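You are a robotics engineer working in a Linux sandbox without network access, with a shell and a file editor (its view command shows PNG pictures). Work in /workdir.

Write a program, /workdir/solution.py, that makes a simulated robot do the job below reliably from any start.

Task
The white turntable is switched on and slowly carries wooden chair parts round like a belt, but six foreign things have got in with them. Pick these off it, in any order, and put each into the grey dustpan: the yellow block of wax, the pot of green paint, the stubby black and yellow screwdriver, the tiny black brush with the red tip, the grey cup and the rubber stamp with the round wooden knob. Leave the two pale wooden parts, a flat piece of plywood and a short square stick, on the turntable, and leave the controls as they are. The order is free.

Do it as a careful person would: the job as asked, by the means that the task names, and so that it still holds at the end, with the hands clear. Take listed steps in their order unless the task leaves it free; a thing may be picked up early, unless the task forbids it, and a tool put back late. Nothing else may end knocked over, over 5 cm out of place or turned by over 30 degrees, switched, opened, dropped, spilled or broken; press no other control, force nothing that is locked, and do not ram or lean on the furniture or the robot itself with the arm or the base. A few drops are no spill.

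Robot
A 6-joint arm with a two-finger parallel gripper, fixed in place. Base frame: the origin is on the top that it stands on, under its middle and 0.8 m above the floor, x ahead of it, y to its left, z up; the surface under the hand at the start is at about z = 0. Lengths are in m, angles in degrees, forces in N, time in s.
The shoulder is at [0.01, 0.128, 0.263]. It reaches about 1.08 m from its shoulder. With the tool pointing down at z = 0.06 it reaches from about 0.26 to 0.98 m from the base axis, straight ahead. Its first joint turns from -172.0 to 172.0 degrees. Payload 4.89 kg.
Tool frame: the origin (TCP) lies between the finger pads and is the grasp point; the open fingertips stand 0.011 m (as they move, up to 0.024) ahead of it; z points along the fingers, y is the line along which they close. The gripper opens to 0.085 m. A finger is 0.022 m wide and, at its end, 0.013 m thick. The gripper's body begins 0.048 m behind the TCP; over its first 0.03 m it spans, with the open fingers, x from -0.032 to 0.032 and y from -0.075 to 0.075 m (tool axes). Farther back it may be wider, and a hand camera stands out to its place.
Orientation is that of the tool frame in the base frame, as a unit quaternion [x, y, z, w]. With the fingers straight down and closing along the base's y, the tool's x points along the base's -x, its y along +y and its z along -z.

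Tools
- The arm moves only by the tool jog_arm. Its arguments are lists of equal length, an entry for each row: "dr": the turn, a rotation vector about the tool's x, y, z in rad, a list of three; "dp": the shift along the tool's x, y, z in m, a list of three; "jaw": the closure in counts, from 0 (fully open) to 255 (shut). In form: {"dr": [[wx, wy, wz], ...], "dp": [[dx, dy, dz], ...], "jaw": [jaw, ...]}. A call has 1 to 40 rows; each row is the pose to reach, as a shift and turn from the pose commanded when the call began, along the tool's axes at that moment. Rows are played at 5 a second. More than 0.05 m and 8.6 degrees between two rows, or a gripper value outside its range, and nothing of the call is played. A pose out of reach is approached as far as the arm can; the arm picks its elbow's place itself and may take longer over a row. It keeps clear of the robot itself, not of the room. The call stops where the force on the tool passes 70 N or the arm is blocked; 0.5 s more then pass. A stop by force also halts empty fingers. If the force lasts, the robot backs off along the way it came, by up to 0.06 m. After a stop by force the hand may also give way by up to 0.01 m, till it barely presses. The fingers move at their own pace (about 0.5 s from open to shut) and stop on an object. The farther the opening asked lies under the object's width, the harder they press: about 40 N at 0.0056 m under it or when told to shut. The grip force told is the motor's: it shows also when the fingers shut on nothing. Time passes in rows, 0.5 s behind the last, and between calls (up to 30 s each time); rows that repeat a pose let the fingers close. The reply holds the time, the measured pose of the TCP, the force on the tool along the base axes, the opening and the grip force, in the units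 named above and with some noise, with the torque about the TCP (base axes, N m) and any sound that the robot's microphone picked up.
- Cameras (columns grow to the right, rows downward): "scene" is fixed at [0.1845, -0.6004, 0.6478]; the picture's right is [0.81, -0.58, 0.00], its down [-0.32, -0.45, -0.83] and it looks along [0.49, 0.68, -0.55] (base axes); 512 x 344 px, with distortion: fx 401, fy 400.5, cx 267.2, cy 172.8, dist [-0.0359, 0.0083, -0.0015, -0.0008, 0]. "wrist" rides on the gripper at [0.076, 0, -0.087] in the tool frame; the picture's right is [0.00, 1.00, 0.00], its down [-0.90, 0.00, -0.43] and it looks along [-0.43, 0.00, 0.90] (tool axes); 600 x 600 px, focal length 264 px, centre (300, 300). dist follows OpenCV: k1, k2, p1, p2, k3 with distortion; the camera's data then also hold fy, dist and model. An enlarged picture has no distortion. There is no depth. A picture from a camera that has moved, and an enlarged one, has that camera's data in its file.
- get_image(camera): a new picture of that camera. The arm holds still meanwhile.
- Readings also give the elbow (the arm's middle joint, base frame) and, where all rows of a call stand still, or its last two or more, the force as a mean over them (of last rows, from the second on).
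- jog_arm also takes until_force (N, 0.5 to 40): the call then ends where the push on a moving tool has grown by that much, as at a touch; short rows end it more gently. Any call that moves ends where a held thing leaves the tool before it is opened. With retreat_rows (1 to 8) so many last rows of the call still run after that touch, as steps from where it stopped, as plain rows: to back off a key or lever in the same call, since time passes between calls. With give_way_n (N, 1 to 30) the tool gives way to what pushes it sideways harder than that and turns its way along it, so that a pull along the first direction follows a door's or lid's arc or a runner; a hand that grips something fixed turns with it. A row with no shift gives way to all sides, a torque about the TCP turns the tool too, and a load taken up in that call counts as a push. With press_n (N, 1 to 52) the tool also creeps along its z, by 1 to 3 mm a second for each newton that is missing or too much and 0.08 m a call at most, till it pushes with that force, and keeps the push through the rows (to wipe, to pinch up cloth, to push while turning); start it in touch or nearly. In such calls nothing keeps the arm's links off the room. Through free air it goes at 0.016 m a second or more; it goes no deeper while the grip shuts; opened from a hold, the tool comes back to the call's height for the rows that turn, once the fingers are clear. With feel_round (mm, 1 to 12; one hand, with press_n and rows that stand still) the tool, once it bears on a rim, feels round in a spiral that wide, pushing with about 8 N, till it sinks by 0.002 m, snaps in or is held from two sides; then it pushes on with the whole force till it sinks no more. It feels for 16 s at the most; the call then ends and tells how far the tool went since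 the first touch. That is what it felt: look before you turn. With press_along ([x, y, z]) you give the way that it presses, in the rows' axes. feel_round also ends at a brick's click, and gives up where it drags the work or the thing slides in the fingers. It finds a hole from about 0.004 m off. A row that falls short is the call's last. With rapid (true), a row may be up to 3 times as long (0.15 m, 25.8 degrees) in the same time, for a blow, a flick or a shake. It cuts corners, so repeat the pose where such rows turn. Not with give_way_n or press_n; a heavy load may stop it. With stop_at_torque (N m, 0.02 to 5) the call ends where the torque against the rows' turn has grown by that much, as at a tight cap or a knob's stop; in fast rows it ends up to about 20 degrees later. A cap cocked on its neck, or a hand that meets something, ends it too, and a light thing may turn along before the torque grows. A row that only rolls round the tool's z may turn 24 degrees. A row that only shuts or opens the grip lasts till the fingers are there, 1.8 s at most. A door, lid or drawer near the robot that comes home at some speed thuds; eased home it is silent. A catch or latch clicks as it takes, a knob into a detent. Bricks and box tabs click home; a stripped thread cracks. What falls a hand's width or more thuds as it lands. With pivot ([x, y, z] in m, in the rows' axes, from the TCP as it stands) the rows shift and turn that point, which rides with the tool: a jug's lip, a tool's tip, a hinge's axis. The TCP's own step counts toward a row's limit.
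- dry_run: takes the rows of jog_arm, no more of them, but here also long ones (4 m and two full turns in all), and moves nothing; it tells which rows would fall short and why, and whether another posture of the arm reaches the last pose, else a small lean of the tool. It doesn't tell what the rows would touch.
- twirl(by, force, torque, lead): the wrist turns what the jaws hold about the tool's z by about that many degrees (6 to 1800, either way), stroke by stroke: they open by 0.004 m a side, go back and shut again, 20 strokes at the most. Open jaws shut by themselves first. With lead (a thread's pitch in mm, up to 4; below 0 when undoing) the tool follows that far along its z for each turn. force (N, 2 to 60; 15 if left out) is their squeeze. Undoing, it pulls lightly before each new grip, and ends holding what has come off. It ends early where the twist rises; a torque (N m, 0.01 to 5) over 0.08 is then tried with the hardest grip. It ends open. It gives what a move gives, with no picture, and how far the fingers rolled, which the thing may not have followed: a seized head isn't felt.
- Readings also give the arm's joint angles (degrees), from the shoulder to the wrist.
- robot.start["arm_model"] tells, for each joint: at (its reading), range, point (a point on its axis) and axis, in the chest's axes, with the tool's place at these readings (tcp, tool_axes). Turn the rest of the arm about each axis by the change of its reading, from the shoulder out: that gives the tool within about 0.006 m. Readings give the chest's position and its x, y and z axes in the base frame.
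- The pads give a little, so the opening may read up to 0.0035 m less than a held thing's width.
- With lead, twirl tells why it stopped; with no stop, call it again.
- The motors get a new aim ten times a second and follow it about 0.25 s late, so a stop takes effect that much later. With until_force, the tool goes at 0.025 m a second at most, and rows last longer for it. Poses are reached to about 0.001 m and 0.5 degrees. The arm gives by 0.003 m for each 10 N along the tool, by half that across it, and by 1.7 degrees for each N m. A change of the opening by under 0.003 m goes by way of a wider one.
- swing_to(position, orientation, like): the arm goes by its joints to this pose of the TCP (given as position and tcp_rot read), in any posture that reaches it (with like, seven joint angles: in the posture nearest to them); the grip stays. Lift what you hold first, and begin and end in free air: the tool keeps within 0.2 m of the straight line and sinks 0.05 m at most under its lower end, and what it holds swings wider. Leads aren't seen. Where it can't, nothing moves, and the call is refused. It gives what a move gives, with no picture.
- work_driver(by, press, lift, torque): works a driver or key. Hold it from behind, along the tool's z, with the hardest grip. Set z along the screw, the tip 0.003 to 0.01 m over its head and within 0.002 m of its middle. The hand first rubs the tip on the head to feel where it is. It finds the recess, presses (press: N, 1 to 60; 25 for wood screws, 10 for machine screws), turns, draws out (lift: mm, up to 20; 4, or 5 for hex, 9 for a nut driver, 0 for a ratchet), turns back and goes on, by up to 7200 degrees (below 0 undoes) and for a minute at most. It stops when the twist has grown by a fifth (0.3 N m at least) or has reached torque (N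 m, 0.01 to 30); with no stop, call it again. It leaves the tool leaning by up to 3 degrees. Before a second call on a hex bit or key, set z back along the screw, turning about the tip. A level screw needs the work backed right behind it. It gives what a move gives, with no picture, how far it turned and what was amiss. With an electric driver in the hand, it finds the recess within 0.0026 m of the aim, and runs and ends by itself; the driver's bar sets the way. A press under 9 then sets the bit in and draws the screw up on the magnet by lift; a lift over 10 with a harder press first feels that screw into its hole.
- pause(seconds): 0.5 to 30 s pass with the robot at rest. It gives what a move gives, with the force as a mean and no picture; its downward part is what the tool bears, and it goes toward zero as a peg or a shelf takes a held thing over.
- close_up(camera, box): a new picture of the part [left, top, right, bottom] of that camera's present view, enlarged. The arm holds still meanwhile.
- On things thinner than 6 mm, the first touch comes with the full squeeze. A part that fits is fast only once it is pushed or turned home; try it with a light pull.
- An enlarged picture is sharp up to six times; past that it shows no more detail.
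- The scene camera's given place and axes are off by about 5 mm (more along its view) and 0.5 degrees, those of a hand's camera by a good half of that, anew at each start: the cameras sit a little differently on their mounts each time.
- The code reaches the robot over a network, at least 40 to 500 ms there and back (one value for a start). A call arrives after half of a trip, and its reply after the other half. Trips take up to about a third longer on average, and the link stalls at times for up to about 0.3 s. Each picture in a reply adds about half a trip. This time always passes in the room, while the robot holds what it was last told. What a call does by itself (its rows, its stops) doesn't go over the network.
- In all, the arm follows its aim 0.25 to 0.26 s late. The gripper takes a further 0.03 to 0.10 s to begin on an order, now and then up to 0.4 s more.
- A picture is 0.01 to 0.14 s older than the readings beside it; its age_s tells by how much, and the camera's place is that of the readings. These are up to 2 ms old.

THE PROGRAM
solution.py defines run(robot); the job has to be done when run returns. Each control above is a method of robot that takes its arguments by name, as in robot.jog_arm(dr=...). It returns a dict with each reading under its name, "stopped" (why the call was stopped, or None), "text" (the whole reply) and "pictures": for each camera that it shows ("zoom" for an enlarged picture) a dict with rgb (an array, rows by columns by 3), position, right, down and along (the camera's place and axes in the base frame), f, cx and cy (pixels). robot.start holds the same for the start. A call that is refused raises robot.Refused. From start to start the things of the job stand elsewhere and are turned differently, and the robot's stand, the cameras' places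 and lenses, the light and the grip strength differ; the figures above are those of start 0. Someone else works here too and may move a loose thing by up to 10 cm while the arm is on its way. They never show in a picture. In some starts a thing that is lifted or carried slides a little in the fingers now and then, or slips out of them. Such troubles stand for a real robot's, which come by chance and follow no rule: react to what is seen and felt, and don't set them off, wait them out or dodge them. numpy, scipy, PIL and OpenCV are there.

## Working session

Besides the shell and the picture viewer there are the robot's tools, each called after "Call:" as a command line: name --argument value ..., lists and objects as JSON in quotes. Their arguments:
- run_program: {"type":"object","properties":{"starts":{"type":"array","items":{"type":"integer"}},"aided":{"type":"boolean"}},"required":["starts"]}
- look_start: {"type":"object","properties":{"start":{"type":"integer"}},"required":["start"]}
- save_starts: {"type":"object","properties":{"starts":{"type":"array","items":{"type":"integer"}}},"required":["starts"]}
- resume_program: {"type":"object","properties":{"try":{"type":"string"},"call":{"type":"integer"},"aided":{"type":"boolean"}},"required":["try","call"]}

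Start 0 reads:
t: 0.0
position: [0.4451, 0.2952, 0.4103]
tcp_rot: [0.0, 1.0, 0.0, -0.001]
wrist_force: [-0.5, 0.4, -0.6]
moment: [0.01, -0.01, 0.04]
grip_width: 0.0852
gripper_force: 0.0
joint angles: [21.4, -3.2, 0.0, 98.3, 95.1, 89.9, 21.4]
elbow: [0.0344, -0.0009, 0.6866]
chest position: [0.0001, 0.0001, 0.2631]
chest axes: [[1.0, 0.0002, 0.0], [-0.0002, 1.0, 0.0], [0.0, 0.0, 1.0]]
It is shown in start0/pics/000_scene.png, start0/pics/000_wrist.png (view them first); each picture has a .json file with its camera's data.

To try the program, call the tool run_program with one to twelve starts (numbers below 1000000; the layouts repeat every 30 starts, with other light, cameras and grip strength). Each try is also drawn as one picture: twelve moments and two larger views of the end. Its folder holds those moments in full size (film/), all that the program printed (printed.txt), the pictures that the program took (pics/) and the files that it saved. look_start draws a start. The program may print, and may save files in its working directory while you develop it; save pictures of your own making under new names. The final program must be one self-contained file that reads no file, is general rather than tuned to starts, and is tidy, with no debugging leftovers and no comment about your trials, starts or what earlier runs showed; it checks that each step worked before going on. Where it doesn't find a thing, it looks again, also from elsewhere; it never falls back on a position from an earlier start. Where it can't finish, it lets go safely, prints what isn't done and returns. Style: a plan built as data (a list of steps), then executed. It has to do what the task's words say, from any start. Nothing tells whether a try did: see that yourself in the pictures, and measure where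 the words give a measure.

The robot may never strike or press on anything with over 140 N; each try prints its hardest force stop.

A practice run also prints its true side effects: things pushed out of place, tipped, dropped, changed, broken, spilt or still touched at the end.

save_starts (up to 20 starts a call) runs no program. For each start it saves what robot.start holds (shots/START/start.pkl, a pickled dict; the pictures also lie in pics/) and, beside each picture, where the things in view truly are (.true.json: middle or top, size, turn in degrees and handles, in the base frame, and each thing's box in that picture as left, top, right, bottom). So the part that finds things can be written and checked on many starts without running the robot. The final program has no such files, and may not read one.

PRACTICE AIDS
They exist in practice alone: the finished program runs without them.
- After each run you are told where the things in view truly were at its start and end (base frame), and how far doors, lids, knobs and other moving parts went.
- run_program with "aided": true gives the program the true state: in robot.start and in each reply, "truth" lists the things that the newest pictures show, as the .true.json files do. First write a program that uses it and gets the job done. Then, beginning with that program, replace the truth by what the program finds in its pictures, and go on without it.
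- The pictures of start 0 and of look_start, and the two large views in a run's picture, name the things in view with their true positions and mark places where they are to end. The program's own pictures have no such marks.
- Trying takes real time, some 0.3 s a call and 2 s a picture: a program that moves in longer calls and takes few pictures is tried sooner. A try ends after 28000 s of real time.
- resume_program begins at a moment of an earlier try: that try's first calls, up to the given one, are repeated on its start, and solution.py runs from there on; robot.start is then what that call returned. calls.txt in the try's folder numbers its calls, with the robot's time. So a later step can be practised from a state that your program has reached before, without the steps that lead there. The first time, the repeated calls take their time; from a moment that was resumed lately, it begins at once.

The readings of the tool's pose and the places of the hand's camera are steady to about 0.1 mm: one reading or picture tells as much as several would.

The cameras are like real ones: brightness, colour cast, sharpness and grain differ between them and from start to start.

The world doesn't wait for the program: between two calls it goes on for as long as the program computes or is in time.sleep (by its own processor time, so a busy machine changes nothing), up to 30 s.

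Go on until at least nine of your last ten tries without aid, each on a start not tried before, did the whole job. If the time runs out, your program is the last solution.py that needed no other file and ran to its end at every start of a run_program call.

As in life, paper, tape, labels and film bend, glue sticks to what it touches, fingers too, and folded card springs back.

View /workdir/start0/pics/000_scene.png

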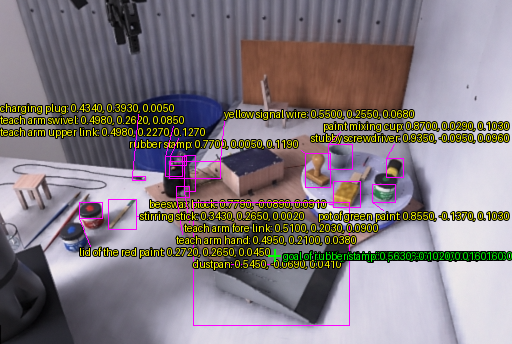

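View /workdir/start0/pics/000_wrist.png

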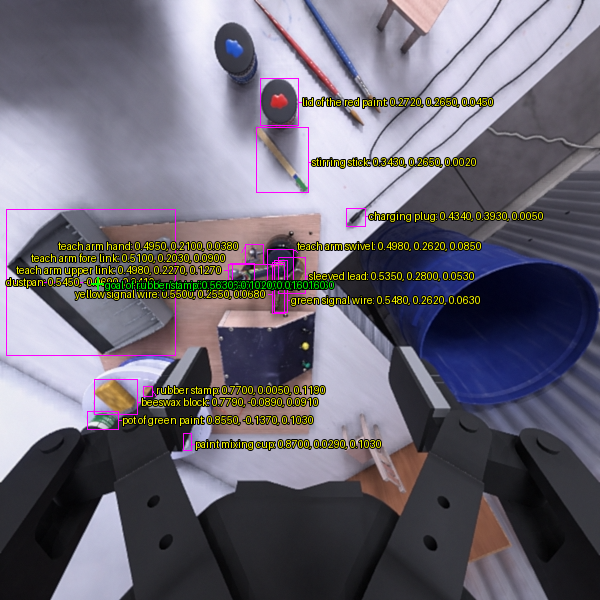

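```bash
cd /workdir; ls -laR . | head -50; cat start0/pics/*.json; nproc; free -g; python3 -V; pip list 2>/dev/null
```

```text
.:
total 16
drwxr-xr-x  4 agent agent 4096 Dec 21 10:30 .
drwxr-xr-x 22 root  root  4096 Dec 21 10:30 ..
drwxr-xr-x  2 agent agent 4096 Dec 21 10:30 pics
drwxr-xr-x  3 agent agent 4096 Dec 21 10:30 start0

./pics:
total 8
drwxr-xr-x 2 agent agent 4096 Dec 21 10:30 .
drwxr-xr-x 4 agent agent 4096 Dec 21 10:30 ..

./start0:
total 12
drwxr-xr-x 3 agent agent 4096 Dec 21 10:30 .
drwxr-xr-x 4 agent agent 4096 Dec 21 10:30 ..
drwxr-xr-x 2 agent agent 4096 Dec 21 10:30 pics

./start0/pics:
total 736
drwxr-xr-x 2 agent agent   4096 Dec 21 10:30 .
drwxr-xr-x 3 agent agent   4096 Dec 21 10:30 ..
-rw-r--r-- 1 agent agent    279 Jan  1  1970 000_scene.json
-rw-r--r-- 1 agent agent 251716 Jan  1  1970 000_scene.png
-rw-r--r-- 1 agent agent    192 Jan  1  1970 000_wrist.json
-rw-r--r-- 1 agent agent 481817 Jan  1  1970 000_wrist.png
{"position": [0.1845, -0.6004, 0.6478], "right": [0.8126, -0.5829, 0.0], "down": [-0.3227, -0.4498, -0.8328], "along": [0.4854, 0.6767, -0.5536], "f": 401.0, "cx": 267.2, "cy": 172.8, "fy": 400.5, "dist": [-0.0359, 0.0083, -0.0015, -0.0008, 0], "model": "radial", "age_s": 0.093}{"position": [0.3679, 0.293, 0.4965], "right": [-0.0013, 1.0, 0.0013], "down": [0.903, 0.0005, 0.4296], "along": [0.4296, 0.0017, -0.903], "f": 264.0, "cx": 300.0, "cy": 300.0, "age_s": 0.037}2
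               total        used        free      shared  buff/cache   available
Mem:               3           0           3           0           0           3
Swap:              0           0           0
Python 3.13.15
```

Call:
save_starts --starts '[0,1,2,3,4,5,6,7,8,9,10,11,12,13,14,15,16,17,18,19]'

```text
shots/0: start.pkl, pics/000_scene.true.json, pics/000_wrist.true.json
shots/1: start.pkl, pics/000_scene.true.json, pics/000_wrist.true.json
shots/2: start.pkl, pics/000_scene.true.json, pics/000_wrist.true.json
shots/3: start.pkl, pics/000_scene.true.json, pics/000_wrist.true.json
shots/4: start.pkl, pics/000_scene.true.json, pics/000_wrist.true.json
shots/5: start.pkl, pics/000_scene.true.json, pics/000_wrist.true.json
shots/6: start.pkl, pics/000_scene.true.json, pics/000_wrist.true.json
shots/7: start.pkl, pics/000_scene.true.json, pics/000_wrist.true.json
shots/8: start.pkl, pics/000_scene.true.json, pics/000_wrist.true.json
shots/9: start.pkl, pics/000_scene.true.json, pics/000_wrist.true.json
shots/10: start.pkl, pics/000_scene.true.json, pics/000_wrist.true.json
shots/11: start.pkl, pics/000_scene.true.json, pics/000_wrist.true.json
shots/12: start.pkl, pics/000_scene.true.json, pics/000_wrist.true.json
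shots/13: start.pkl, pics/000_scene.true.json, pics/000_wrist.true.json
shots/14: start.pkl, pics/000_scene.true.json, pics/000_wrist.true.json
shots/15: start.pkl, pics/000_scene.true.json, pics/000_wrist.true.json
shots/16: start.pkl, pics/000_scene.true.json, pics/000_wrist.true.json
shots/17: start.pkl, pics/000_scene.true.json, pics/000_wrist.true.json
shots/18: start.pkl, pics/000_scene.true.json, pics/000_wrist.true.json
shots/19: start.pkl, pics/000_scene.true.json, pics/000_wrist.true.json
```

Call:
save_starts --starts '[20,21,22,23,24,25,26,27,28,29]'

```text
shots/20: start.pkl, pics/000_scene.true.json, pics/000_wrist.true.json
shots/21: start.pkl, pics/000_scene.true.json, pics/000_wrist.true.json
shots/22: start.pkl, pics/000_scene.true.json, pics/000_wrist.true.json
shots/23: start.pkl, pics/000_scene.true.json, pics/000_wrist.true.json
shots/24: start.pkl, pics/000_scene.true.json, pics/000_wrist.true.json
shots/25: start.pkl, pics/000_scene.true.json, pics/000_wrist.true.json
shots/26: start.pkl, pics/000_scene.true.json, pics/000_wrist.true.json
shots/27: start.pkl, pics/000_scene.true.json, pics/000_wrist.true.json
shots/28: start.pkl, pics/000_scene.true.json, pics/000_wrist.true.json
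shots/29: start.pkl, pics/000_scene.true.json, pics/000_wrist.true.json
```

```bash
cd /workdir; ls -R shots/0; cat shots/0/pics/000_scene.true.json; echo; python3 -c "
import pickle
s=pickle.load(open('shots/0/start.pkl','rb'))
for k,v in s.items():
    if k=='pictures':
        for c,p in v.items(): print(c,{a:(b if a!='rgb' else b.shape) for a,b in p.items()})
    else: print(k,v)
"
```

```text
shots/0:
pics
start.pkl

shots/0/pics:
000_scene.json
000_scene.png
000_scene.true.json
000_wrist.json
000_wrist.png
000_wrist.true.json
{"time_s": 0.0, "things": [{"name": "beeswax block", "centre": [0.779, -0.089, 0.091], "size": [0.07, 0.045, 0.022], "yaw": -152.0, "tilt": 0, "foot_top_z": [0.08, 0.102], "box": [333, 181, 360, 207]}, {"name": "dustpan", "centre": [0.545, -0.069, 0.041], "size": [0.343, 0.245, 0.064], "yaw": -60.0, "tilt": 0, "foot_top_z": [0.009, 0.073], "handles": [[0.486, 0.034, 0.058]], "box": [193, 202, 349, 325]}, {"name": "pot of green paint", "centre": [0.855, -0.137, 0.103], "size": [0.048, 0.048, 0.047], "yaw": -152.0, "tilt": 0, "foot_top_z": [0.08, 0.127], "box": [372, 184, 395, 202]}, {"name": "stubby screwdriver", "centre": [0.935, -0.095, 0.096], "size": [0.095, 0.036, 0.033], "yaw": -152.0, "tilt": 0, "foot_top_z": [0.08, 0.113], "handles": [[0.958, -0.083, 0.096]], "box": [386, 158, 403, 177]}, {"name": "paint mixing cup", "centre": [0.87, 0.029, 0.103], "size": [0.061, 0.059, 0.046], "yaw": 20.0, "tilt": 0, "foot_top_z": [0.08, 0.126], "box": [328, 144, 352, 169]}, {"name": "rubber stamp", "centre": [0.77, 0.005, 0.119], "size": [0.062, 0.032, 0.078], "yaw": 94.0, "tilt": 0, "foot_top_z": [0.08, 0.158], "handles": [[0.77, 0.005, 0.141]], "box": [305, 153, 330, 187]}, {"name": "teach arm upper link", "centre": [0.498, 0.227, 0.127], "handles":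 [[0.497, 0.231, 0.125]], "moves": "turns", "axis": [-1.0, -0.09, 0.0], "pivot": [0.499, 0.262, 0.109], "now": -0.0, "shut_open": [0.0, 60.0], "box": [170, 156, 186, 165]}, {"name": "teach arm swivel", "centre": [0.498, 0.262, 0.085], "handles": [[0.495, 0.261, 0.077]], "moves": "turns", "axis": [0.0, 0.0, 1.0], "pivot": [0.495, 0.261, 0.08], "now": -0.0, "shut_open": [0.0, -45.0], "box": [165, 156, 182, 176]}, {"name": "teach arm fore link", "centre": [0.51, 0.203, 0.09], "handles": [[0.509, 0.203, 0.096]], "moves": "turns", "axis": [-1.0, -0.09, 0.0], "pivot": [0.498, 0.2, 0.141], "now": 0.0, "shut_open": [0.0, 100.0], "box": [184, 155, 195, 191]}, {"name": "yellow signal wire", "centre": [0.55, 0.255, 0.068], "corners": [[0.62, 0.237, 0.019], [0.62, 0.237, 0.019], [0.489, 0.269, 0.106], [0.492, 0.256, 0.101]], "top_z": 0.106, "box": [169, 161, 220, 178]}, {"name": "green signal wire", "centre": [0.548, 0.262, 0.063], "corners": [[0.62, 0.24, 0.017], [0.62, 0.24, 0.017], [0.485, 0.268, 0.101], [0.493, 0.255, 0.099]], "top_z": 0.101}, {"name": "sleeved lead", "centre": [0.535, 0.28, 0.053], "corners": [[0.536, 0.255, 0.058], [0.566, 0.267, 0.042], [0.513, 0.302, 0.057], [0.489, 0.29, 0.069]], "top_z": 0.069}, {"name": "teach arm hand", "centre": [0.495, 0.21, 0.038], "handles": [[0.493, 0.214, 0.034]], "moves": "turns", "axis": [-1.0, -0.09, 0.0], "pivot": [0.507, 0.204, 0.05], "now": 0.0, "shut_open": [0.0, 110.0], "box": [176, 186, 189, 197]}, {"name": "lid of the red paint", "centre": [0.272, 0.265, 0.045], "size": [0.052, 0.051, 0.012], "yaw": -135.0, "tilt": 0, "foot_top_z": [0.039, 0.05], "box": [79, 202, 102, 218]}, {"name": "charging plug", "centre": [0.434, 0.393, 0.005], "size": [0.009, 0.009, 0.038], "yaw": -135.0, "tilt": 90, "foot_top_z": [0.0, 0.009], "box":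 [132, 176, 145, 180]}, {"name": "stirring stick", "centre": [0.343, 0.265, 0.002], "size": [0.12, 0.01, 0.004], "yaw": 41.0, "tilt": 0, "foot_top_z": [0.0, 0.004], "box": [108, 199, 136, 229]}]}
stopped None
text t: 0.0
position: [0.4451, 0.2952, 0.4103]
tcp_rot: [0.0, 1.0, 0.0, -0.001]
wrist_force: [-0.5, 0.4, -0.6]
moment: [0.01, -0.01, 0.04]
grip_width: 0.0852
gripper_force: 0.0
joint angles: [21.4, -3.2, 0.0, 98.3, 95.1, 89.9, 21.4]
elbow: [0.0344, -0.0009, 0.6866]
chest position: [0.0001, 0.0001, 0.2631]
chest axes: [[1.0, 0.0002, 0.0], [-0.0002, 1.0, 0.0], [0.0, 0.0, 1.0]]
t 0.0
position [0.4451, 0.2952, 0.4103]
tcp_rot [0.0, 1.0, 0.0, -0.001]
wrist_force [-0.5, 0.4, -0.6]
moment [0.01, -0.01, 0.04]
grip_width 0.0852
gripper_force 0.0
joint angles [21.4, -3.2, 0.0, 98.3, 95.1, 89.9, 21.4]
elbow [0.0344, -0.0009, 0.6866]
chest position [0.0001, 0.0001, 0.2631]
chest axes [[1.0, 0.0002, 0.0], [-0.0002, 1.0, 0.0], [0.0, 0.0, 1.0]]
scene {'position': array([ 0.1845, -0.6004,  0.6478]), 'right': array([ 0.8126, -0.5829,  0.    ]), 'down': array([-0.3227, -0.4498, -0.8328]), 'along': array([ 0.4854,  0.6767, -0.5536]), 'f': 401.0, 'cx': 267.2, 'cy': 172.8, 'fy': 400.5, 'dist': array([-0.0359,  0.0083, -0.0015, -0.0008,  0.    ]), 'model': 'radial', 'age_s': 0.093, 'rgb': (344, 512, 3)}
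wrist {'position': array([0.3679, 0.293 , 0.4965]), 'right': array([-0.0013,  1.    ,  0.0013]), 'down': array([9.030e-01, 5.000e-04, 4.296e-01]), 'along': array([ 0.4296,  0.0017, -0.903 ]), 'f': 264.0, 'cx': 300.0, 'cy': 300.0, 'age_s': 0.037, 'rgb': (600, 600, 3)}
arm_model {'at': [21.39, -3.23, 0.0, 98.34, 95.06, 89.94, 21.35], 'range': [[-170.0, 170.0], [-95.0, 112.0], [0.0, 0.0], [2.0, 164.0], [-66.0, 273.0], [-170.0, 170.0], [-175.0, 175.0]], 'point': [[0.06, 0.0, 0.0], [0.0097, 0.1285, 0.0], [0.0097, 0.1285, 0.0], [0.0352, -0.0022, 0.4244], [0.3987, 0.1402, 0.3894], [0.3524, 0.2585, 0.3894], [0.4454, 0.295, 0.2893]], 'axis': [[0.0, 0.0, 1.0], [-0.3647, 0.9311, 0.0], [0.0, 0.0, 0.0], [-0.3647, 0.9311, 0.0], [0.3647, -0.9311, 0.0], [-0.9311, -0.3647, 0.0009], [-0.0012, 0.0006, -1.0]], 'slides': [False, False, False, False, False, False, False], 'tcp': [0.4452, 0.2951, 0.1473], 'tool_axes': [[-1.0, -0.0007, 0.0012], [-0.0007, 1.0, 0.0006], [-0.0012, 0.0006, -1.0]]}
```

```bash
cd /workdir; mkdir -p dev; cat > dev/montage.py <<'E'
import pickle,numpy as np,cv2
for part in range(3):
    ims=[]
    for i in range(part*10,part*10+10):
        s=pickle.load(open(f'shots/{i}/start.pkl','rb'))
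        im=s['pictures']['scene']['rgb'][:,:,::-1].copy()
        im=cv2.resize(im,(512,344))
        cv2.putText(im,str(i),(5,20),0,0.7,(0,255,255),2)
        ims.append(im)
    ims+= [np.zeros_like(ims[0])]*2
    cv2.imwrite(f'dev/m{part}.png',np.vstack([np.hstack(ims[r*3:r*3+3]) for r in range(4)]))
E
python3 dev/montage.py
python3 - <<'E'
import json,pickle
names=set()
for i in range(30):
    s=pickle.load(open(f'/workdir/shots/{i}/start.pkl','rb'))
    T={}
    for c in ('scene','wrist'):
        for t in json.load(open(f'/workdir/shots/{i}/pics/000_{c}.true.json'))['things']:
            T[t['name']]=t; names.add(t['name'])
    p=s['pictures']['scene']
    print(i,s['position'],s['tcp_rot'],p['position'],p['along'],p['f'],p['rgb'].shape,s['pictures']['wrist']['f'])
    for n in T:
        if any(k in n for k in ('dustpan','wax','green paint','screwd','cup','stamp','brush','turnt')):
            t=T[n];print('     ',n,t['centre'],t.get('size'),t.get('yaw'),t.get('tilt'),t.get('foot_top_z'),t.get('handles'))
print(names)
E
```

```text
0 [0.4451, 0.2952, 0.4103] [0.0, 1.0, 0.0, -0.001] [ 0.1845 -0.6004  0.6478] [ 0.4854  0.6767 -0.5536] 401.0 (344, 512, 3) 264.0
      beeswax block [0.779, -0.089, 0.091] [0.07, 0.045, 0.022] -152.0 0 [0.08, 0.102] None
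      dustpan [0.545, -0.069, 0.041] [0.343, 0.245, 0.064] -60.0 0 [0.009, 0.073] [[0.486, 0.034, 0.058]]
      pot of green paint [0.855, -0.137, 0.103] [0.048, 0.048, 0.047] -152.0 0 [0.08, 0.127] None
      stubby screwdriver [0.935, -0.095, 0.096] [0.095, 0.036, 0.033] -152.0 0 [0.08, 0.113] [[0.958, -0.083, 0.096]]
      paint mixing cup [0.87, 0.029, 0.103] [0.061, 0.059, 0.046] 20.0 0 [0.08, 0.126] None
      rubber stamp [0.77, 0.005, 0.119] [0.062, 0.032, 0.078] 94.0 0 [0.08, 0.158] [[0.77, 0.005, 0.141]]
1 [0.3005, -0.3491, 0.3273] [0.0, 1.0, 0.0, 0.0] [1.0847 0.2425 0.8429] [-0.5058 -0.4143 -0.7567] 344.6 (344, 512, 3) 264.0
      beeswax block [0.777, -0.099, 0.091] [0.07, 0.045, 0.022] -170.0 0 [0.08, 0.102] None
      dustpan [0.475, -0.1, 0.041] [0.343, 0.245, 0.064] 4.0 0 [0.009, 0.073] [[0.357, -0.108, 0.058]]
      pot of green paint [0.855, -0.137, 0.103] [0.048, 0.048, 0.047] -152.0 0 [0.08, 0.127] None
      stubby screwdriver [0.935, -0.095, 0.096] [0.095, 0.036, 0.033] -152.0 0 [0.08, 0.113] [[0.958, -0.083, 0.096]]
      stubby brush [0.897, 0.005, 0.082] [0.058, 0.005, 0.005] 36.0 0 [0.08, 0.085] None
      paint mixing cup [0.862, 0.043, 0.103] [0.061, 0.059, 0.046] -152.0 0 [0.08, 0.126] None
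      rubber stamp [0.766, -0.024, 0.119] [0.062, 0.032, 0.078] 32.0 0 [0.08, 0.158] [[0.766, -0.024, 0.141]]
2 [0.4756, 0.1246, 0.4057] [0.0, 1.0, 0.0, 0.0] [0.8857 0.5641 0.8183] [-0.2758 -0.6668 -0.6924] 458.9 (344, 512, 3) 264.0
      beeswax block [0.736, -0.057, 0.091] [0.07, 0.045, 0.022] -129.0 0 [0.08, 0.102] None
      dustpan [0.386, -0.103, 0.041] [0.343, 0.245, 0.064] 27.0 0 [0.009, 0.073] [[0.28, -0.157, 0.058]]
      pot of green paint [0.82, -0.102, 0.103] [0.048, 0.048, 0.047] -152.0 0 [0.08, 0.127] None
      stubby screwdriver [0.899, -0.06, 0.096] [0.095, 0.036, 0.033] -152.0 0 [0.08, 0.113] [[0.922, -0.048, 0.096]]
      stubby brush [0.903, 0.03, 0.082] [0.058, 0.005, 0.005] -152.0 0 [0.08, 0.085] None
      paint mixing cup [0.866, 0.076, 0.103] [0.061, 0.059, 0.046] -111.0 0 [0.08, 0.126] None
      rubber stamp [0.756, 0.056, 0.119] [0.062, 0.032, 0.078] -78.0 0 [0.08, 0.158] [[0.756, 0.056, 0.141]]
3 [0.5191, -0.12, 0.3594] [0.0, 1.0, 0.0, 0.0] [1.0065 0.4044 0.8657] [-0.3762 -0.5189 -0.7676] 440.8 (344, 512, 3) 264.0
      beeswax block [0.775, -0.069, 0.091] [0.07, 0.045, 0.022] -60.0 0 [0.08, 0.102] None
      dustpan [0.538, -0.076, 0.041] [0.343, 0.245, 0.064] 115.0 0 [0.009, 0.073] [[0.588, -0.184, 0.058]]
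      pot of green paint [0.855, -0.137, 0.103] [0.048, 0.048, 0.047] -152.0 0 [0.08, 0.127] None
      stubby screwdriver [0.935, -0.095, 0.096] [0.095, 0.036, 0.033] -152.0 0 [0.08, 0.113] [[0.958, -0.083, 0.096]]
      stubby brush [0.935, 0.013, 0.082] [0.058, 0.005, 0.005] 16.0 0 [0.08, 0.085] None
      paint mixing cup [0.862, 0.043, 0.103] [0.061, 0.059, 0.046] -152.0 0 [0.08, 0.126] None
      rubber stamp [0.772, 0.019, 0.119] [0.062, 0.032, 0.078] -133.0 0 [0.08, 0.158] [[0.772, 0.019, 0.141]]
      lid of the green paint [0.855, -0.137, 0.124] [0.052, 0.051, 0.012] -152.0 0 [0.119, 0.13] None
4 [0.5714, -0.2044, 0.4001] [0.0, 1.0, 0.0, 0.0] [0.8797 0.4462 0.8616] [-0.2112 -0.6092 -0.7644] 435.6 (344, 512, 3) 264.0
      beeswax block [0.814, -0.125, 0.091] [0.07, 0.045, 0.022] -152.0 0 [0.08, 0.102] None
      dustpan [0.589, -0.09, 0.041] [0.343, 0.245, 0.064] 70.0 0 [0.009, 0.073] [[0.549, -0.202, 0.058]]
      pot of green paint [0.891, -0.173, 0.103] [0.048, 0.048, 0.047] -152.0 0 [0.08, 0.127] None
      stubby screwdriver [0.97, -0.131, 0.096] [0.095, 0.036, 0.033] -152.0 0 [0.08, 0.113] [[0.993, -0.119, 0.096]]
      stubby brush [0.974, -0.041, 0.082] [0.058, 0.005, 0.005] -152.0 0 [0.08, 0.085] None
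      paint mixing cup [0.897, 0.007, 0.103] [0.061, 0.059, 0.046] -152.0 0 [0.08, 0.126] None
      rubber stamp [0.806, -0.015, 0.119] [0.062, 0.032, 0.078] -167.0 0 [0.08, 0.158] [[0.806, -0.015, 0.141]]
      lid of the green paint [0.891, -0.173, 0.124] [0.052, 0.051, 0.012] -152.0 0 [0.119, 0.13] None
5 [0.3673, -0.2495, 0.342] [0.0, 1.0, 0.0, 0.0] [1.0883 0.2235 0.8807] [-0.4658 -0.3821 -0.7981] 356.2 (344, 512, 3) 264.0
      beeswax block [0.814, -0.125, 0.091] [0.07, 0.045, 0.022] -152.0 0 [0.08, 0.102] None
      dustpan [0.582, -0.096, 0.041] [0.343, 0.245, 0.064] -1.0 0 [0.009, 0.073] [[0.463, -0.095, 0.058]]
      pot of green paint [0.891, -0.173, 0.103] [0.048, 0.048, 0.047] -152.0 0 [0.08, 0.127] None
      stubby screwdriver [0.97, -0.131, 0.096] [0.095, 0.036, 0.033] -152.0 0 [0.08, 0.113] [[0.993, -0.119, 0.096]]
      stubby brush [0.968, -0.006, 0.082] [0.058, 0.005, 0.005] -59.0 0 [0.08, 0.085] None
      paint mixing cup [0.897, 0.007, 0.103] [0.061, 0.059, 0.046] -152.0 0 [0.08, 0.126] None
      rubber stamp [0.794, -0.053, 0.119] [0.062, 0.032, 0.078] -141.0 0 [0.08, 0.158] [[0.794, -0.053, 0.141]]
6 [0.476, 0.2508, 0.3839] [0.0, 1.0, 0.0, 0.0] [1.2255 0.1852 0.7867] [-0.6649 -0.2245 -0.7125] 350.6 (344, 512, 3) 264.0
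      beeswax block [0.814, -0.125, 0.091] [0.07, 0.045, 0.022] -152.0 0 [0.08, 0.102] None
      dustpan [0.564, -0.108, 0.041] [0.343, 0.245, 0.064] 124.0 0 [0.009, 0.073] [[0.63, -0.207, 0.058]]
      pot of green paint [0.891, -0.173, 0.103] [0.048, 0.048, 0.047] -152.0 0 [0.08, 0.127] None
      stubby screwdriver [0.97, -0.131, 0.096] [0.095, 0.036, 0.033] -152.0 0 [0.08, 0.113] [[0.993, -0.119, 0.096]]
      stubby brush [0.979, -0.054, 0.082] [0.058, 0.005, 0.005] -82.0 0 [0.08, 0.085] None
      paint mixing cup [0.879, 0.017, 0.103] [0.061, 0.059, 0.046] -151.0 0 [0.08, 0.126] None
      rubber stamp [0.795, -0.036, 0.119] [0.062, 0.032, 0.078] 25.0 0 [0.08, 0.158] [[0.795, -0.036, 0.141]]
7 [0.3594, -0.3064, 0.3173] [0.0, 1.0, 0.0, 0.0] [1.1391 0.2263 0.8113] [-0.5276 -0.394  -0.7526] 349.7 (344, 512, 3) 264.0
      beeswax block [0.814, -0.125, 0.091] [0.07, 0.045, 0.022] -152.0 0 [0.08, 0.102] None
      dustpan [0.581, -0.096, 0.041] [0.343, 0.245, 0.064] 119.0 0 [0.009, 0.073] [[0.639, -0.2, 0.058]]
      pot of green paint [0.891, -0.173, 0.103] [0.048, 0.048, 0.047] -152.0 0 [0.08, 0.127] None
      stubby screwdriver [0.97, -0.131, 0.096] [0.095, 0.036, 0.033] -152.0 0 [0.08, 0.113] [[0.993, -0.119, 0.096]]
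      stubby brush [0.957, -0.017, 0.082] [0.058, 0.005, 0.005] 29.0 0 [0.08, 0.085] None
      paint mixing cup [0.897, 0.007, 0.103] [0.061, 0.059, 0.046] -152.0 0 [0.08, 0.126] None
      rubber stamp [0.818, -0.035, 0.119] [0.062, 0.032, 0.078] -152.0 0 [0.08, 0.158] [[0.818, -0.035, 0.141]]
8 [0.4924, 0.0176, 0.3851] [0.0, 1.0, 0.0, 0.0] [1.07   0.3006 0.8465] [-0.4167 -0.4344 -0.7985] 449.8 (344, 512, 3) 264.0
      beeswax block [0.779, -0.089, 0.091] [0.07, 0.045, 0.022] -152.0 0 [0.08, 0.102] None
      dustpan [0.529, -0.066, 0.044] [0.343, 0.245, 0.064] 43.0 1 [0.009, 0.079] [[0.443, -0.147, 0.063]]
      pot of green paint [0.855, -0.137, 0.103] [0.048, 0.048, 0.047] -152.0 0 [0.08, 0.127] None
      stubby screwdriver [0.935, -0.095, 0.096] [0.095, 0.036, 0.033] -152.0 0 [0.08, 0.113] [[0.958, -0.083, 0.096]]
      stubby brush [0.938, -0.005, 0.082] [0.058, 0.005, 0.005] -152.0 0 [0.08, 0.085] None
      paint mixing cup [0.862, 0.043, 0.103] [0.061, 0.059, 0.046] -152.0 0 [0.08, 0.126] None
      rubber stamp [0.787, 0.019, 0.119] [0.062, 0.032, 0.078] -81.0 0 [0.08, 0.158] [[0.787, 0.019, 0.141]]
9 [0.3899, -0.1958, 0.3198] [0.0, 1.0, -0.001, -0.002] [0.6909 0.5597 0.7352] [-0.0463 -0.7228 -0.6895] 437.5 (344, 512, 3) 264.0
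      beeswax block [0.779, -0.089, 0.091] [0.07, 0.045, 0.022] -152.0 0 [0.08, 0.102] None
      dustpan [0.597, -0.079, 0.041] [0.343, 0.245, 0.064] 115.0 0 [0.009, 0.073] [[0.648, -0.186, 0.058]]
      pot of green paint [0.855, -0.137, 0.103] [0.048, 0.048, 0.047] -152.0 0 [0.08, 0.127] None
      stubby screwdriver [0.935, -0.095, 0.096] [0.095, 0.036, 0.033] -152.0 0 [0.08, 0.113] [[0.958, -0.083, 0.096]]
      stubby brush [0.906, 0.002, 0.082] [0.058, 0.005, 0.005] -166.0 0 [0.08, 0.085] None
      paint mixing cup [0.836, 0.054, 0.103] [0.061, 0.059, 0.046] 14.0 0 [0.08, 0.126] None
      rubber stamp [0.773, -0.023, 0.119] [0.062, 0.032, 0.078] 41.0 0 [0.08, 0.158] [[0.773, -0.023, 0.141]]
10 [0.4309, -0.0735, 0.3722] [0.0, 1.0, 0.0, 0.0] [1.1939 0.3751 0.7034] [-0.6345 -0.4841 -0.6025] 420.1 (344, 512, 3) 264.0
      beeswax block [0.744, -0.054, 0.091] [0.07, 0.045, 0.022] -152.0 0 [0.08, 0.102] None
      dustpan [0.492, -0.043, 0.041] [0.343, 0.245, 0.064] -38.0 0 [0.009, 0.073] [[0.399, 0.03, 0.058]]
      pot of green paint [0.82, -0.102, 0.103] [0.048, 0.048, 0.047] -152.0 0 [0.08, 0.127] None
      stubby screwdriver [0.906, -0.081, 0.096] [0.095, 0.036, 0.033] 36.0 0 [0.08, 0.113] [[0.885, -0.096, 0.096]]
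      stubby brush [0.915, 0.016, 0.082] [0.058, 0.005, 0.005] -37.0 0 [0.08, 0.085] None
      paint mixing cup [0.827, 0.078, 0.103] [0.061, 0.059, 0.046] -152.0 0 [0.08, 0.126] None
      rubber stamp [0.747, 0.036, 0.119] [0.062, 0.032, 0.078] -152.0 0 [0.08, 0.158] [[0.747, 0.036, 0.141]]
11 [0.5034, -0.1835, 0.364] [0.0, 1.0, 0.0, 0.0] [1.1204 0.4178 1.1806] [-0.375  -0.424  -0.8244] 458.9 (344, 512, 3) 264.0
      beeswax block [0.779, -0.089, 0.091] [0.07, 0.045, 0.022] -152.0 0 [0.08, 0.102] None
      dustpan [0.533, -0.159, 0.041] [0.343, 0.245, 0.064] 51.0 0 [0.009, 0.073] [[0.458, -0.251, 0.058]]
      pot of green paint [0.855, -0.137, 0.103] [0.048, 0.048, 0.047] -152.0 0 [0.08, 0.127] None
      stubby screwdriver [0.935, -0.095, 0.096] [0.095, 0.036, 0.033] -152.0 0 [0.08, 0.113] [[0.958, -0.083, 0.096]]
      stubby brush [0.938, -0.005, 0.082] [0.058, 0.005, 0.005] -152.0 0 [0.08, 0.085] None
      paint mixing cup [0.862, 0.043, 0.103] [0.061, 0.059, 0.046] -152.0 0 [0.08, 0.126] None
      rubber stamp [0.782, 0.001, 0.119] [0.062, 0.032, 0.078] -152.0 0 [0.08, 0.158] [[0.782, 0.001, 0.141]]
      lid of the green paint [0.855, -0.137, 0.124] [0.052, 0.051, 0.012] -152.0 0 [0.119, 0.13] None
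12 [0.5372, -0.1755, 0.3897] [0.0, 1.0, 0.0, 0.0] [0.2711 0.5292 0.7548] [ 0.3877 -0.6371 -0.6662] 399.1 (344, 512, 3) 264.0
      beeswax block [0.744, -0.054, 0.091] [0.07, 0.045, 0.022] -152.0 0 [0.08, 0.102] None
      dustpan [0.563, -0.022, 0.041] [0.343, 0.245, 0.064] 76.0 0 [0.009, 0.073] [[0.534, -0.136, 0.058]]
      pot of green paint [0.82, -0.102, 0.103] [0.048, 0.048, 0.047] -152.0 0 [0.08, 0.127] None
      stubby screwdriver [0.899, -0.06, 0.096] [0.095, 0.036, 0.033] -152.0 0 [0.08, 0.113] [[0.922, -0.048, 0.096]]
      stubby brush [0.919, 0.015, 0.082] [0.058, 0.005, 0.005] 168.0 0 [0.08, 0.085] None
      paint mixing cup [0.813, 0.086, 0.103] [0.061, 0.059, 0.046] 105.0 0 [0.08, 0.126] None
      rubber stamp [0.747, 0.036, 0.119] [0.062, 0.032, 0.078] -152.0 0 [0.08, 0.158] [[0.747, 0.036, 0.141]]
      lid of the green paint [0.82, -0.102, 0.124] [0.052, 0.051, 0.012] -152.0 0 [0.119, 0.13] None
13 [0.4643, -0.3782, 0.3309] [0.0, 1.0, 0.0, 0.0] [ 1.0273 -0.4933  0.7737] [-0.7119  0.0645 -0.6993] 391.6 (344, 512, 3) 264.0
      beeswax block [0.488, -0.514, 0.091] [0.07, 0.045, 0.022] 163.0 0 [0.08, 0.102] None
      dustpan [0.342, -0.352, 0.041] [0.343, 0.245, 0.064] -95.0 0 [0.009, 0.073] [[0.352, -0.234, 0.058]]
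      pot of green paint [0.508, -0.602, 0.103] [0.048, 0.048, 0.047] 163.0 0 [0.08, 0.127] None
      stubby screwdriver [0.593, -0.629, 0.096] [0.095, 0.036, 0.033] 163.0 0 [0.08, 0.113] [[0.618, -0.636, 0.096]]
      stubby brush [0.651, -0.586, 0.082] [0.058, 0.005, 0.005] -142.0 0 [0.08, 0.085] None
      paint mixing cup [0.64, -0.48, 0.103] [0.061, 0.059, 0.046] 163.0 0 [0.08, 0.126] None
      rubber stamp [0.554, -0.453, 0.119] [0.062, 0.032, 0.078] 163.0 0 [0.08, 0.158] [[0.554, -0.453, 0.141]]
      lid of the green paint [0.508, -0.602, 0.124] [0.052, 0.051, 0.012] 163.0 0 [0.119, 0.13] None
      turntable plate [0.574, -0.541, 0.072] None None None None [[0.442, -0.5, 0.072]]
14 [0.3737, -0.3134, 0.349] [0.0, 1.0, 0.0, 0.0] [0.389  0.566  0.7155] [ 0.2453 -0.729  -0.639 ] 409.0 (344, 512, 3) 264.0
      beeswax block [0.779, -0.089, 0.091] [0.07, 0.045, 0.022] -152.0 0 [0.08, 0.102] None
      dustpan [0.548, -0.072, 0.041] [0.343, 0.245, 0.064] 119.0 0 [0.009, 0.073] [[0.605, -0.176, 0.058]]
      pot of green paint [0.855, -0.137, 0.103] [0.048, 0.048, 0.047] -152.0 0 [0.08, 0.127] None
      stubby screwdriver [0.935, -0.095, 0.096] [0.095, 0.036, 0.033] -152.0 0 [0.08, 0.113] [[0.958, -0.083, 0.096]]
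      stubby brush [0.956, -0.018, 0.082] [0.058, 0.005, 0.005] -13.0 0 [0.08, 0.085] None
      paint mixing cup [0.848, 0.054, 0.103] [0.061, 0.059, 0.046] -171.0 0 [0.08, 0.126] None
      rubber stamp [0.754, -0.017, 0.119] [0.062, 0.032, 0.078] -132.0 0 [0.08, 0.158] [[0.754, -0.017, 0.141]]
15 [0.4399, 0.0467, 0.3127] [0.0, 1.0, 0.0, 0.0] [ 0.2583 -0.5456  0.7972] [ 0.3139  0.6409 -0.7006] 415.1 (344, 512, 3) 264.0
      beeswax block [0.744, -0.054, 0.091] [0.07, 0.045, 0.022] -152.0 0 [0.08, 0.102] None
      dustpan [0.488, -0.025, 0.041] [0.343, 0.245, 0.064] 141.0 0 [0.009, 0.073] [[0.58, -0.1, 0.058]]
      pot of green paint [0.82, -0.102, 0.103] [0.048, 0.048, 0.047] -152.0 0 [0.08, 0.127] None
      stubby screwdriver [0.899, -0.06, 0.096] [0.095, 0.036, 0.033] -152.0 0 [0.08, 0.113] [[0.922, -0.048, 0.096]]
      stubby brush [0.898, 0.046, 0.082] [0.058, 0.005, 0.005] 59.0 0 [0.08, 0.085] None
      paint mixing cup [0.827, 0.078, 0.103] [0.061, 0.059, 0.046] -152.0 0 [0.08, 0.126] None
      rubber stamp [0.747, 0.036, 0.119] [0.062, 0.032, 0.078] -152.0 0 [0.08, 0.158] [[0.747, 0.036, 0.141]]
16 [0.4536, 0.0051, 0.33] [0.0, 1.0, 0.0, 0.0] [0.8111 0.5874 0.7588] [-0.1798 -0.7396 -0.6486] 458.9 (344, 512, 3) 264.0
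      beeswax block [0.779, -0.089, 0.091] [0.07, 0.045, 0.022] -152.0 0 [0.08, 0.102] None
      dustpan [0.548, -0.121, 0.041] [0.343, 0.245, 0.064] 176.0 0 [0.009, 0.073] [[0.666, -0.13, 0.058]]
      pot of green paint [0.855, -0.137, 0.103] [0.048, 0.048, 0.047] -152.0 0 [0.08, 0.127] None
      stubby screwdriver [0.935, -0.095, 0.096] [0.095, 0.036, 0.033] -152.0 0 [0.08, 0.113] [[0.958, -0.083, 0.096]]
      stubby brush [0.945, 0.01, 0.082] [0.058, 0.005, 0.005] -66.0 0 [0.08, 0.085] None
      paint mixing cup [0.872, 0.034, 0.103] [0.061, 0.059, 0.046] 107.0 0 [0.08, 0.126] None
      rubber stamp [0.752, -0.025, 0.119] [0.062, 0.032, 0.078] -66.0 0 [0.08, 0.158] [[0.752, -0.025, 0.141]]
17 [0.5382, 0.1876, 0.3988] [0.0, 1.0, 0.0, 0.0] [1.0537 0.3453 0.8836] [-0.4393 -0.4338 -0.7867] 424.8 (344, 512, 3) 264.0
      beeswax block [0.779, -0.089, 0.091] [0.07, 0.045, 0.022] -152.0 0 [0.08, 0.102] None
      dustpan [0.547, -0.045, 0.041] [0.343, 0.245, 0.064] 1.0 0 [0.009, 0.073] [[0.429, -0.047, 0.058]]
      pot of green paint [0.855, -0.137, 0.103] [0.048, 0.048, 0.047] -152.0 0 [0.08, 0.127] None
      stubby screwdriver [0.935, -0.095, 0.096] [0.095, 0.036, 0.033] -152.0 0 [0.08, 0.113] [[0.958, -0.083, 0.096]]
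      stubby brush [0.938, -0.005, 0.082] [0.058, 0.005, 0.005] -152.0 0 [0.08, 0.085] None
      paint mixing cup [0.862, 0.043, 0.103] [0.061, 0.059, 0.046] -152.0 0 [0.08, 0.126] None
      rubber stamp [0.78, 0.014, 0.119] [0.062, 0.032, 0.078] 158.0 0 [0.08, 0.158] [[0.78, 0.014, 0.141]]
18 [0.4333, 0.2671, 0.3449] [0.0, 1.0, 0.0, 0.0] [ 0.2569 -0.4274  0.9196] [ 0.3952  0.4241 -0.8148] 373.8 (344, 512, 3) 264.0
      beeswax block [0.814, -0.125, 0.091] [0.07, 0.045, 0.022] -152.0 0 [0.08, 0.102] None
      dustpan [0.48, -0.1, 0.041] [0.343, 0.245, 0.064] -36.0 0 [0.009, 0.073] [[0.384, -0.03, 0.058]]
      pot of green paint [0.891, -0.173, 0.103] [0.048, 0.048, 0.047] -152.0 0 [0.08, 0.127] None
      stubby screwdriver [0.97, -0.131, 0.096] [0.095, 0.036, 0.033] -152.0 0 [0.08, 0.113] [[0.993, -0.119, 0.096]]
      paint mixing cup [0.897, 0.007, 0.103] [0.061, 0.059, 0.046] -152.0 0 [0.08, 0.126] None
      rubber stamp [0.818, -0.035, 0.119] [0.062, 0.032, 0.078] -152.0 0 [0.08, 0.158] [[0.818, -0.035, 0.141]]
19 [0.4911, -0.2134, 0.3256] [0.0, 1.0, -0.001, 0.0] [0.8731 0.467  0.9118] [-0.243  -0.5532 -0.7969] 458.9 (344, 512, 3) 264.0
      beeswax block [0.744, -0.054, 0.091] [0.07, 0.045, 0.022] -152.0 0 [0.08, 0.102] None
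      dustpan [0.513, -0.016, 0.041] [0.343, 0.245, 0.064] -8.0 0 [0.009, 0.073] [[0.395, 0.0, 0.058]]
      pot of green paint [0.82, -0.102, 0.103] [0.048, 0.048, 0.047] -152.0 0 [0.08, 0.127] None
      stubby screwdriver [0.907, -0.078, 0.096] [0.095, 0.036, 0.033] -142.0 0 [0.08, 0.113] [[0.927, -0.062, 0.096]]
      stubby brush [0.919, 0.033, 0.082] [0.058, 0.005, 0.005] 90.0 0 [0.08, 0.085] None
      paint mixing cup [0.827, 0.078, 0.103] [0.061, 0.059, 0.046] -152.0 0 [0.08, 0.126] None
      rubber stamp [0.757, 0.067, 0.119] [0.062, 0.032, 0.078] -53.0 0 [0.08, 0.158] [[0.757, 0.067, 0.141]]
      lid of the green paint [0.82, -0.102, 0.124] [0.052, 0.051, 0.012] -152.0 0 [0.119, 0.13] None
20 [0.4221, -0.3977, 0.3225] [-0.001, 1.0, 0.0, 0.0] [1.0541 0.1808 0.8711] [-0.5118 -0.24   -0.8249] 328.3 (344, 512, 3) 264.0
      beeswax block [0.744, -0.054, 0.091] [0.07, 0.045, 0.022] -152.0 0 [0.08, 0.102] None
      dustpan [0.529, -0.045, 0.041] [0.343, 0.245, 0.064] -59.0 0 [0.009, 0.073] [[0.468, 0.057, 0.058]]
      pot of green paint [0.82, -0.102, 0.103] [0.048, 0.048, 0.047] -152.0 0 [0.08, 0.127] None
      stubby screwdriver [0.899, -0.06, 0.096] [0.095, 0.036, 0.033] -152.0 0 [0.08, 0.113] [[0.922, -0.048, 0.096]]
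      stubby brush [0.903, 0.051, 0.082] [0.058, 0.005, 0.005] -125.0 0 [0.08, 0.085] None
      paint mixing cup [0.856, 0.092, 0.103] [0.061, 0.059, 0.046] 27.0 0 [0.08, 0.126] None
      rubber stamp [0.771, 0.028, 0.119] [0.062, 0.032, 0.078] -148.0 0 [0.08, 0.158] [[0.771, 0.028, 0.141]]
21 [0.6181, -0.1638, 0.4005] [0.0, 1.0, 0.0, 0.0] [0.9467 0.6174 0.6593] [-0.3576 -0.7668 -0.533 ] 458.9 (344, 512, 3) 264.0
      beeswax block [0.744, -0.054, 0.091] [0.07, 0.045, 0.022] -152.0 0 [0.08, 0.102] None
      dustpan [0.466, -0.119, 0.041] [0.343, 0.245, 0.064] 89.0 0 [0.009, 0.073] [[0.464, -0.238, 0.058]]
      pot of green paint [0.82, -0.102, 0.103] [0.048, 0.048, 0.047] -152.0 0 [0.08, 0.127] None
      stubby screwdriver [0.899, -0.06, 0.096] [0.095, 0.036, 0.033] -152.0 0 [0.08, 0.113] [[0.922, -0.048, 0.096]]
      stubby brush [0.776, 0.012, 0.082] [0.058, 0.005, 0.005] 31.0 0 [0.08, 0.085] None
      paint mixing cup [0.827, 0.078, 0.103] [0.061, 0.059, 0.046] -152.0 0 [0.08, 0.126] None
      rubber stamp [0.747, 0.054, 0.119] [0.062, 0.032, 0.078] 124.0 0 [0.08, 0.158] [[0.747, 0.054, 0.141]]
      lid of the green paint [0.82, -0.102, 0.124] [0.052, 0.051, 0.012] -152.0 0 [0.119, 0.13] None
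      turntable plate [0.823, -0.012, 0.072] None None None None [[0.701, -0.076, 0.072]]
22 [0.3906, -0.2941, 0.3505] [0.0, 1.0, 0.0, 0.0] [0.2894 0.4891 0.6886] [ 0.4125 -0.7039 -0.5782] 430.5 (344, 512, 3) 264.0
      beeswax block [0.79, -0.098, 0.091] [0.07, 0.045, 0.022] -79.0 0 [0.08, 0.102] None
      dustpan [0.578, -0.095, 0.041] [0.343, 0.245, 0.064] -63.0 0 [0.009, 0.073] [[0.523, 0.01, 0.058]]
      pot of green paint [0.891, -0.173, 0.103] [0.048, 0.048, 0.047] -152.0 0 [0.08, 0.127] None
      stubby screwdriver [0.97, -0.131, 0.096] [0.095, 0.036, 0.033] -152.0 0 [0.08, 0.113] [[0.993, -0.119, 0.096]]
      stubby brush [0.974, -0.041, 0.082] [0.058, 0.005, 0.005] -152.0 0 [0.08, 0.085] None
      paint mixing cup [0.937, 0.015, 0.103] [0.061, 0.059, 0.046] 25.0 0 [0.08, 0.126] None
      rubber stamp [0.839, 0.004, 0.119] [0.062, 0.032, 0.078] -77.0 0 [0.08, 0.158] [[0.839, 0.004, 0.141]]
23 [0.5494, -0.2009, 0.4039] [0.0, 1.0, 0.0, 0.0] [1.1886 0.3653 0.7545] [-0.5739 -0.4841 -0.6605] 393.4 (344, 512, 3) 264.0
      beeswax block [0.779, -0.089, 0.091] [0.07, 0.045, 0.022] -152.0 0 [0.08, 0.102] None
      dustpan [0.55, -0.066, 0.041] [0.343, 0.245, 0.064] 65.0 0 [0.009, 0.073] [[0.499, -0.173, 0.058]]
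      pot of green paint [0.855, -0.137, 0.103] [0.048, 0.048, 0.047] -152.0 0 [0.08, 0.127] None
      stubby screwdriver [0.935, -0.095, 0.096] [0.095, 0.036, 0.033] -152.0 0 [0.08, 0.113] [[0.958, -0.083, 0.096]]
      stubby brush [0.943, 0.021, 0.082] [0.058, 0.005, 0.005] 40.0 0 [0.08, 0.085] None
      paint mixing cup [0.862, 0.043, 0.103] [0.061, 0.059, 0.046] -152.0 0 [0.08, 0.126] None
      rubber stamp [0.771, 0.016, 0.119] [0.062, 0.032, 0.078] -59.0 0 [0.08, 0.158] [[0.771, 0.016, 0.141]]
      lid of the green paint [0.855, -0.137, 0.124] [0.052, 0.051, 0.012] -152.0 0 [0.119, 0.13] None
24 [0.3655, 0.3159, 0.3955] [0.0, 1.0, 0.0, 0.0] [0.9006 0.5914 0.7535] [-0.3913 -0.6509 -0.6506] 393.7 (344, 512, 3) 264.0
      beeswax block [0.73, -0.041, 0.091] [0.07, 0.045, 0.022] -49.0 0 [0.08, 0.102] None
      dustpan [0.488, -0.048, 0.041] [0.343, 0.245, 0.064] -48.0 0 [0.009, 0.073] [[0.409, 0.041, 0.058]]
      pot of green paint [0.82, -0.102, 0.103] [0.048, 0.048, 0.047] -152.0 0 [0.08, 0.127] None
      stubby screwdriver [0.894, -0.072, 0.096] [0.095, 0.036, 0.033] -29.0 0 [0.08, 0.113] [[0.871, -0.06, 0.096]]
      stubby brush [0.903, 0.03, 0.082] [0.058, 0.005, 0.005] -152.0 0 [0.08, 0.085] None
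      paint mixing cup [0.873, 0.084, 0.103] [0.061, 0.059, 0.046] 120.0 0 [0.08, 0.126] None
      rubber stamp [0.764, 0.063, 0.119] [0.062, 0.032, 0.078] -165.0 0 [0.08, 0.158] [[0.764, 0.063, 0.141]]
25 [0.4918, 0.3971, 0.3421] [0.0, 1.0, 0.0, 0.0] [0.7747 0.7514 0.6303] [-0.1647 -0.8506 -0.4994] 458.9 (344, 512, 3) 264.0
      beeswax block [0.779, -0.089, 0.091] [0.07, 0.045, 0.022] -152.0 0 [0.08, 0.102] None
      dustpan [0.611, -0.071, 0.041] [0.343, 0.245, 0.064] -88.0 0 [0.009, 0.073] [[0.606, 0.048, 0.058]]
      pot of green paint [0.855, -0.137, 0.103] [0.048, 0.048, 0.047] -152.0 0 [0.08, 0.127] None
      stubby screwdriver [0.935, -0.095, 0.096] [0.095, 0.036, 0.033] -152.0 0 [0.08, 0.113] [[0.958, -0.083, 0.096]]
      stubby brush [0.934, 0.0, 0.082] [0.058, 0.005, 0.005] -32.0 0 [0.08, 0.085] None
      paint mixing cup [0.853, 0.051, 0.103] [0.061, 0.059, 0.046] -84.0 0 [0.08, 0.126] None
      rubber stamp [0.765, -0.001, 0.119] [0.062, 0.032, 0.078] -72.0 0 [0.08, 0.158] [[0.765, -0.001, 0.141]]
26 [0.4369, 0.1413, 0.4067] [0.0, 1.0, 0.0, 0.0] [0.56   0.5945 0.7595] [ 0.0803 -0.7229 -0.6863] 441.6 (344, 512, 3) 264.0
      beeswax block [0.779, -0.089, 0.091] [0.07, 0.045, 0.022] -152.0 0 [0.08, 0.102] None
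      dustpan [0.564, -0.071, 0.041] [0.343, 0.245, 0.064] 68.0 0 [0.009, 0.073] [[0.519, -0.181, 0.058]]
      pot of green paint [0.855, -0.137, 0.103] [0.048, 0.048, 0.047] -152.0 0 [0.08, 0.127] None
      stubby screwdriver [0.935, -0.096, 0.096] [0.095, 0.036, 0.033] -152.0 0 [0.08, 0.113] [[0.958, -0.083, 0.096]]
      stubby brush [0.938, -0.006, 0.082] [0.058, 0.005, 0.005] -152.0 0 [0.08, 0.085] None
      paint mixing cup [0.839, 0.016, 0.103] [0.061, 0.059, 0.046] 112.0 0 [0.08, 0.126] None
      rubber stamp [0.756, -0.013, 0.119] [0.062, 0.032, 0.078] 15.0 0 [0.08, 0.158] [[0.756, -0.013, 0.141]]
27 [0.5932, -0.2222, 0.3747] [0.0, 1.0, 0.0, 0.0] [1.1645 0.3479 0.7838] [-0.5037 -0.5119 -0.6959] 432.8 (344, 512, 3) 264.0
      beeswax block [0.814, -0.125, 0.091] [0.07, 0.045, 0.022] -152.0 0 [0.08, 0.102] None
      dustpan [0.616, -0.101, 0.041] [0.343, 0.245, 0.064] 96.0 0 [0.009, 0.073] [[0.629, -0.219, 0.058]]
      pot of green paint [0.891, -0.173, 0.103] [0.048, 0.048, 0.047] -152.0 0 [0.08, 0.127] None
      stubby screwdriver [0.982, -0.131, 0.096] [0.095, 0.036, 0.033] -138.0 0 [0.08, 0.113] [[1.002, -0.114, 0.096]]
      stubby brush [0.974, -0.041, 0.082] [0.058, 0.005, 0.005] -152.0 0 [0.08, 0.085] None
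      paint mixing cup [0.896, -0.007, 0.103] [0.061, 0.059, 0.046] 34.0 0 [0.08, 0.126] None
      rubber stamp [0.818, -0.035, 0.119] [0.062, 0.032, 0.078] -152.0 0 [0.08, 0.158] [[0.818, -0.035, 0.141]]
      lid of the green paint [0.891, -0.173, 0.124] [0.052, 0.051, 0.012] -152.0 0 [0.119, 0.13] None
      turntable plate [0.894, -0.083, 0.072] None None None None [[0.772, -0.147, 0.072]]
28 [0.4538, -0.396, 0.3837] [0.0, 1.0, 0.0, 0.0] [0.923  0.5683 0.7129] [-0.3112 -0.7628 -0.5668] 426.8 (344, 512, 3) 264.0
      beeswax block [0.776, -0.076, 0.091] [0.07, 0.045, 0.022] -60.0 0 [0.08, 0.102] None
      dustpan [0.457, -0.175, 0.041] [0.343, 0.245, 0.064] 77.0 0 [0.009, 0.073] [[0.431, -0.29, 0.058]]
      pot of green paint [0.855, -0.137, 0.103] [0.048, 0.048, 0.047] -152.0 0 [0.08, 0.127] None
      stubby screwdriver [0.935, -0.096, 0.096] [0.095, 0.036, 0.033] -152.0 0 [0.08, 0.113] [[0.958, -0.083, 0.096]]
      stubby brush [0.912, -0.004, 0.082] [0.058, 0.005, 0.005] 34.0 0 [0.08, 0.085] None
      paint mixing cup [0.862, 0.043, 0.103] [0.061, 0.059, 0.046] -152.0 0 [0.08, 0.126] None
      rubber stamp [0.788, 0.016, 0.119] [0.062, 0.032, 0.078] 31.0 0 [0.08, 0.158] [[0.788, 0.016, 0.141]]
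29 [0.453, -0.3647, 0.3624] [0.0, 1.0, 0.0, 0.0] [0.8729 0.1116 0.7596] [-0.4821 -0.548  -0.6835] 431.4 (344, 512, 3) 264.0
      beeswax block [0.488, -0.514, 0.091] [0.07, 0.045, 0.022] 163.0 0 [0.08, 0.102] None
      dustpan [0.355, -0.322, 0.041] [0.343, 0.245, 0.064] -115.0 0 [0.009, 0.073] [[0.406, -0.214, 0.058]]
      pot of green paint [0.508, -0.602, 0.103] [0.048, 0.048, 0.047] 163.0 0 [0.08, 0.127] None
      stubby screwdriver [0.649, -0.615, 0.096] [0.095, 0.036, 0.033] 71.0 0 [0.08, 0.113] [[0.641, -0.639, 0.096]]
      stubby brush [0.606, -0.511, 0.082] [0.058, 0.005, 0.005] -1.0 0 [0.08, 0.085] None
      paint mixing cup [0.648, -0.465, 0.103] [0.061, 0.059, 0.046] 70.0 0 [0.08, 0.126] None
      rubber stamp [0.515, -0.444, 0.119] [0.062, 0.032, 0.078] -114.0 0 [0.08, 0.158] [[0.515, -0.444, 0.141]]
      lid of the green paint [0.508, -0.602, 0.124] [0.052, 0.051, 0.012] 163.0 0 [0.119, 0.13] None
      turntable plate [0.574, -0.541, 0.072] None None None None [[0.442, -0.5, 0.072]]
{'red potentiometer lead', 'paint mixing cup', 'grey signal wire', 'dustpan', 'pot of green paint', 'stirring stick', 'white potentiometer lead', 'lid of the green paint', 'stubby brush', 'lid of the red paint', 'teach arm hand', 'yellow signal wire', 'teach arm swivel', 'beeswax block', 'pot of red paint', 'sleeved lead', 'red elbow wire', 'green elbow wire', 'spare chair leg', 'turntable plate', 'charging plug', 'red wrist wire', 'teach arm upper link', 'stubby screwdriver', 'green signal wire', 'rubber stamp', 'teach arm fore link', 'plywood offcut'}
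```

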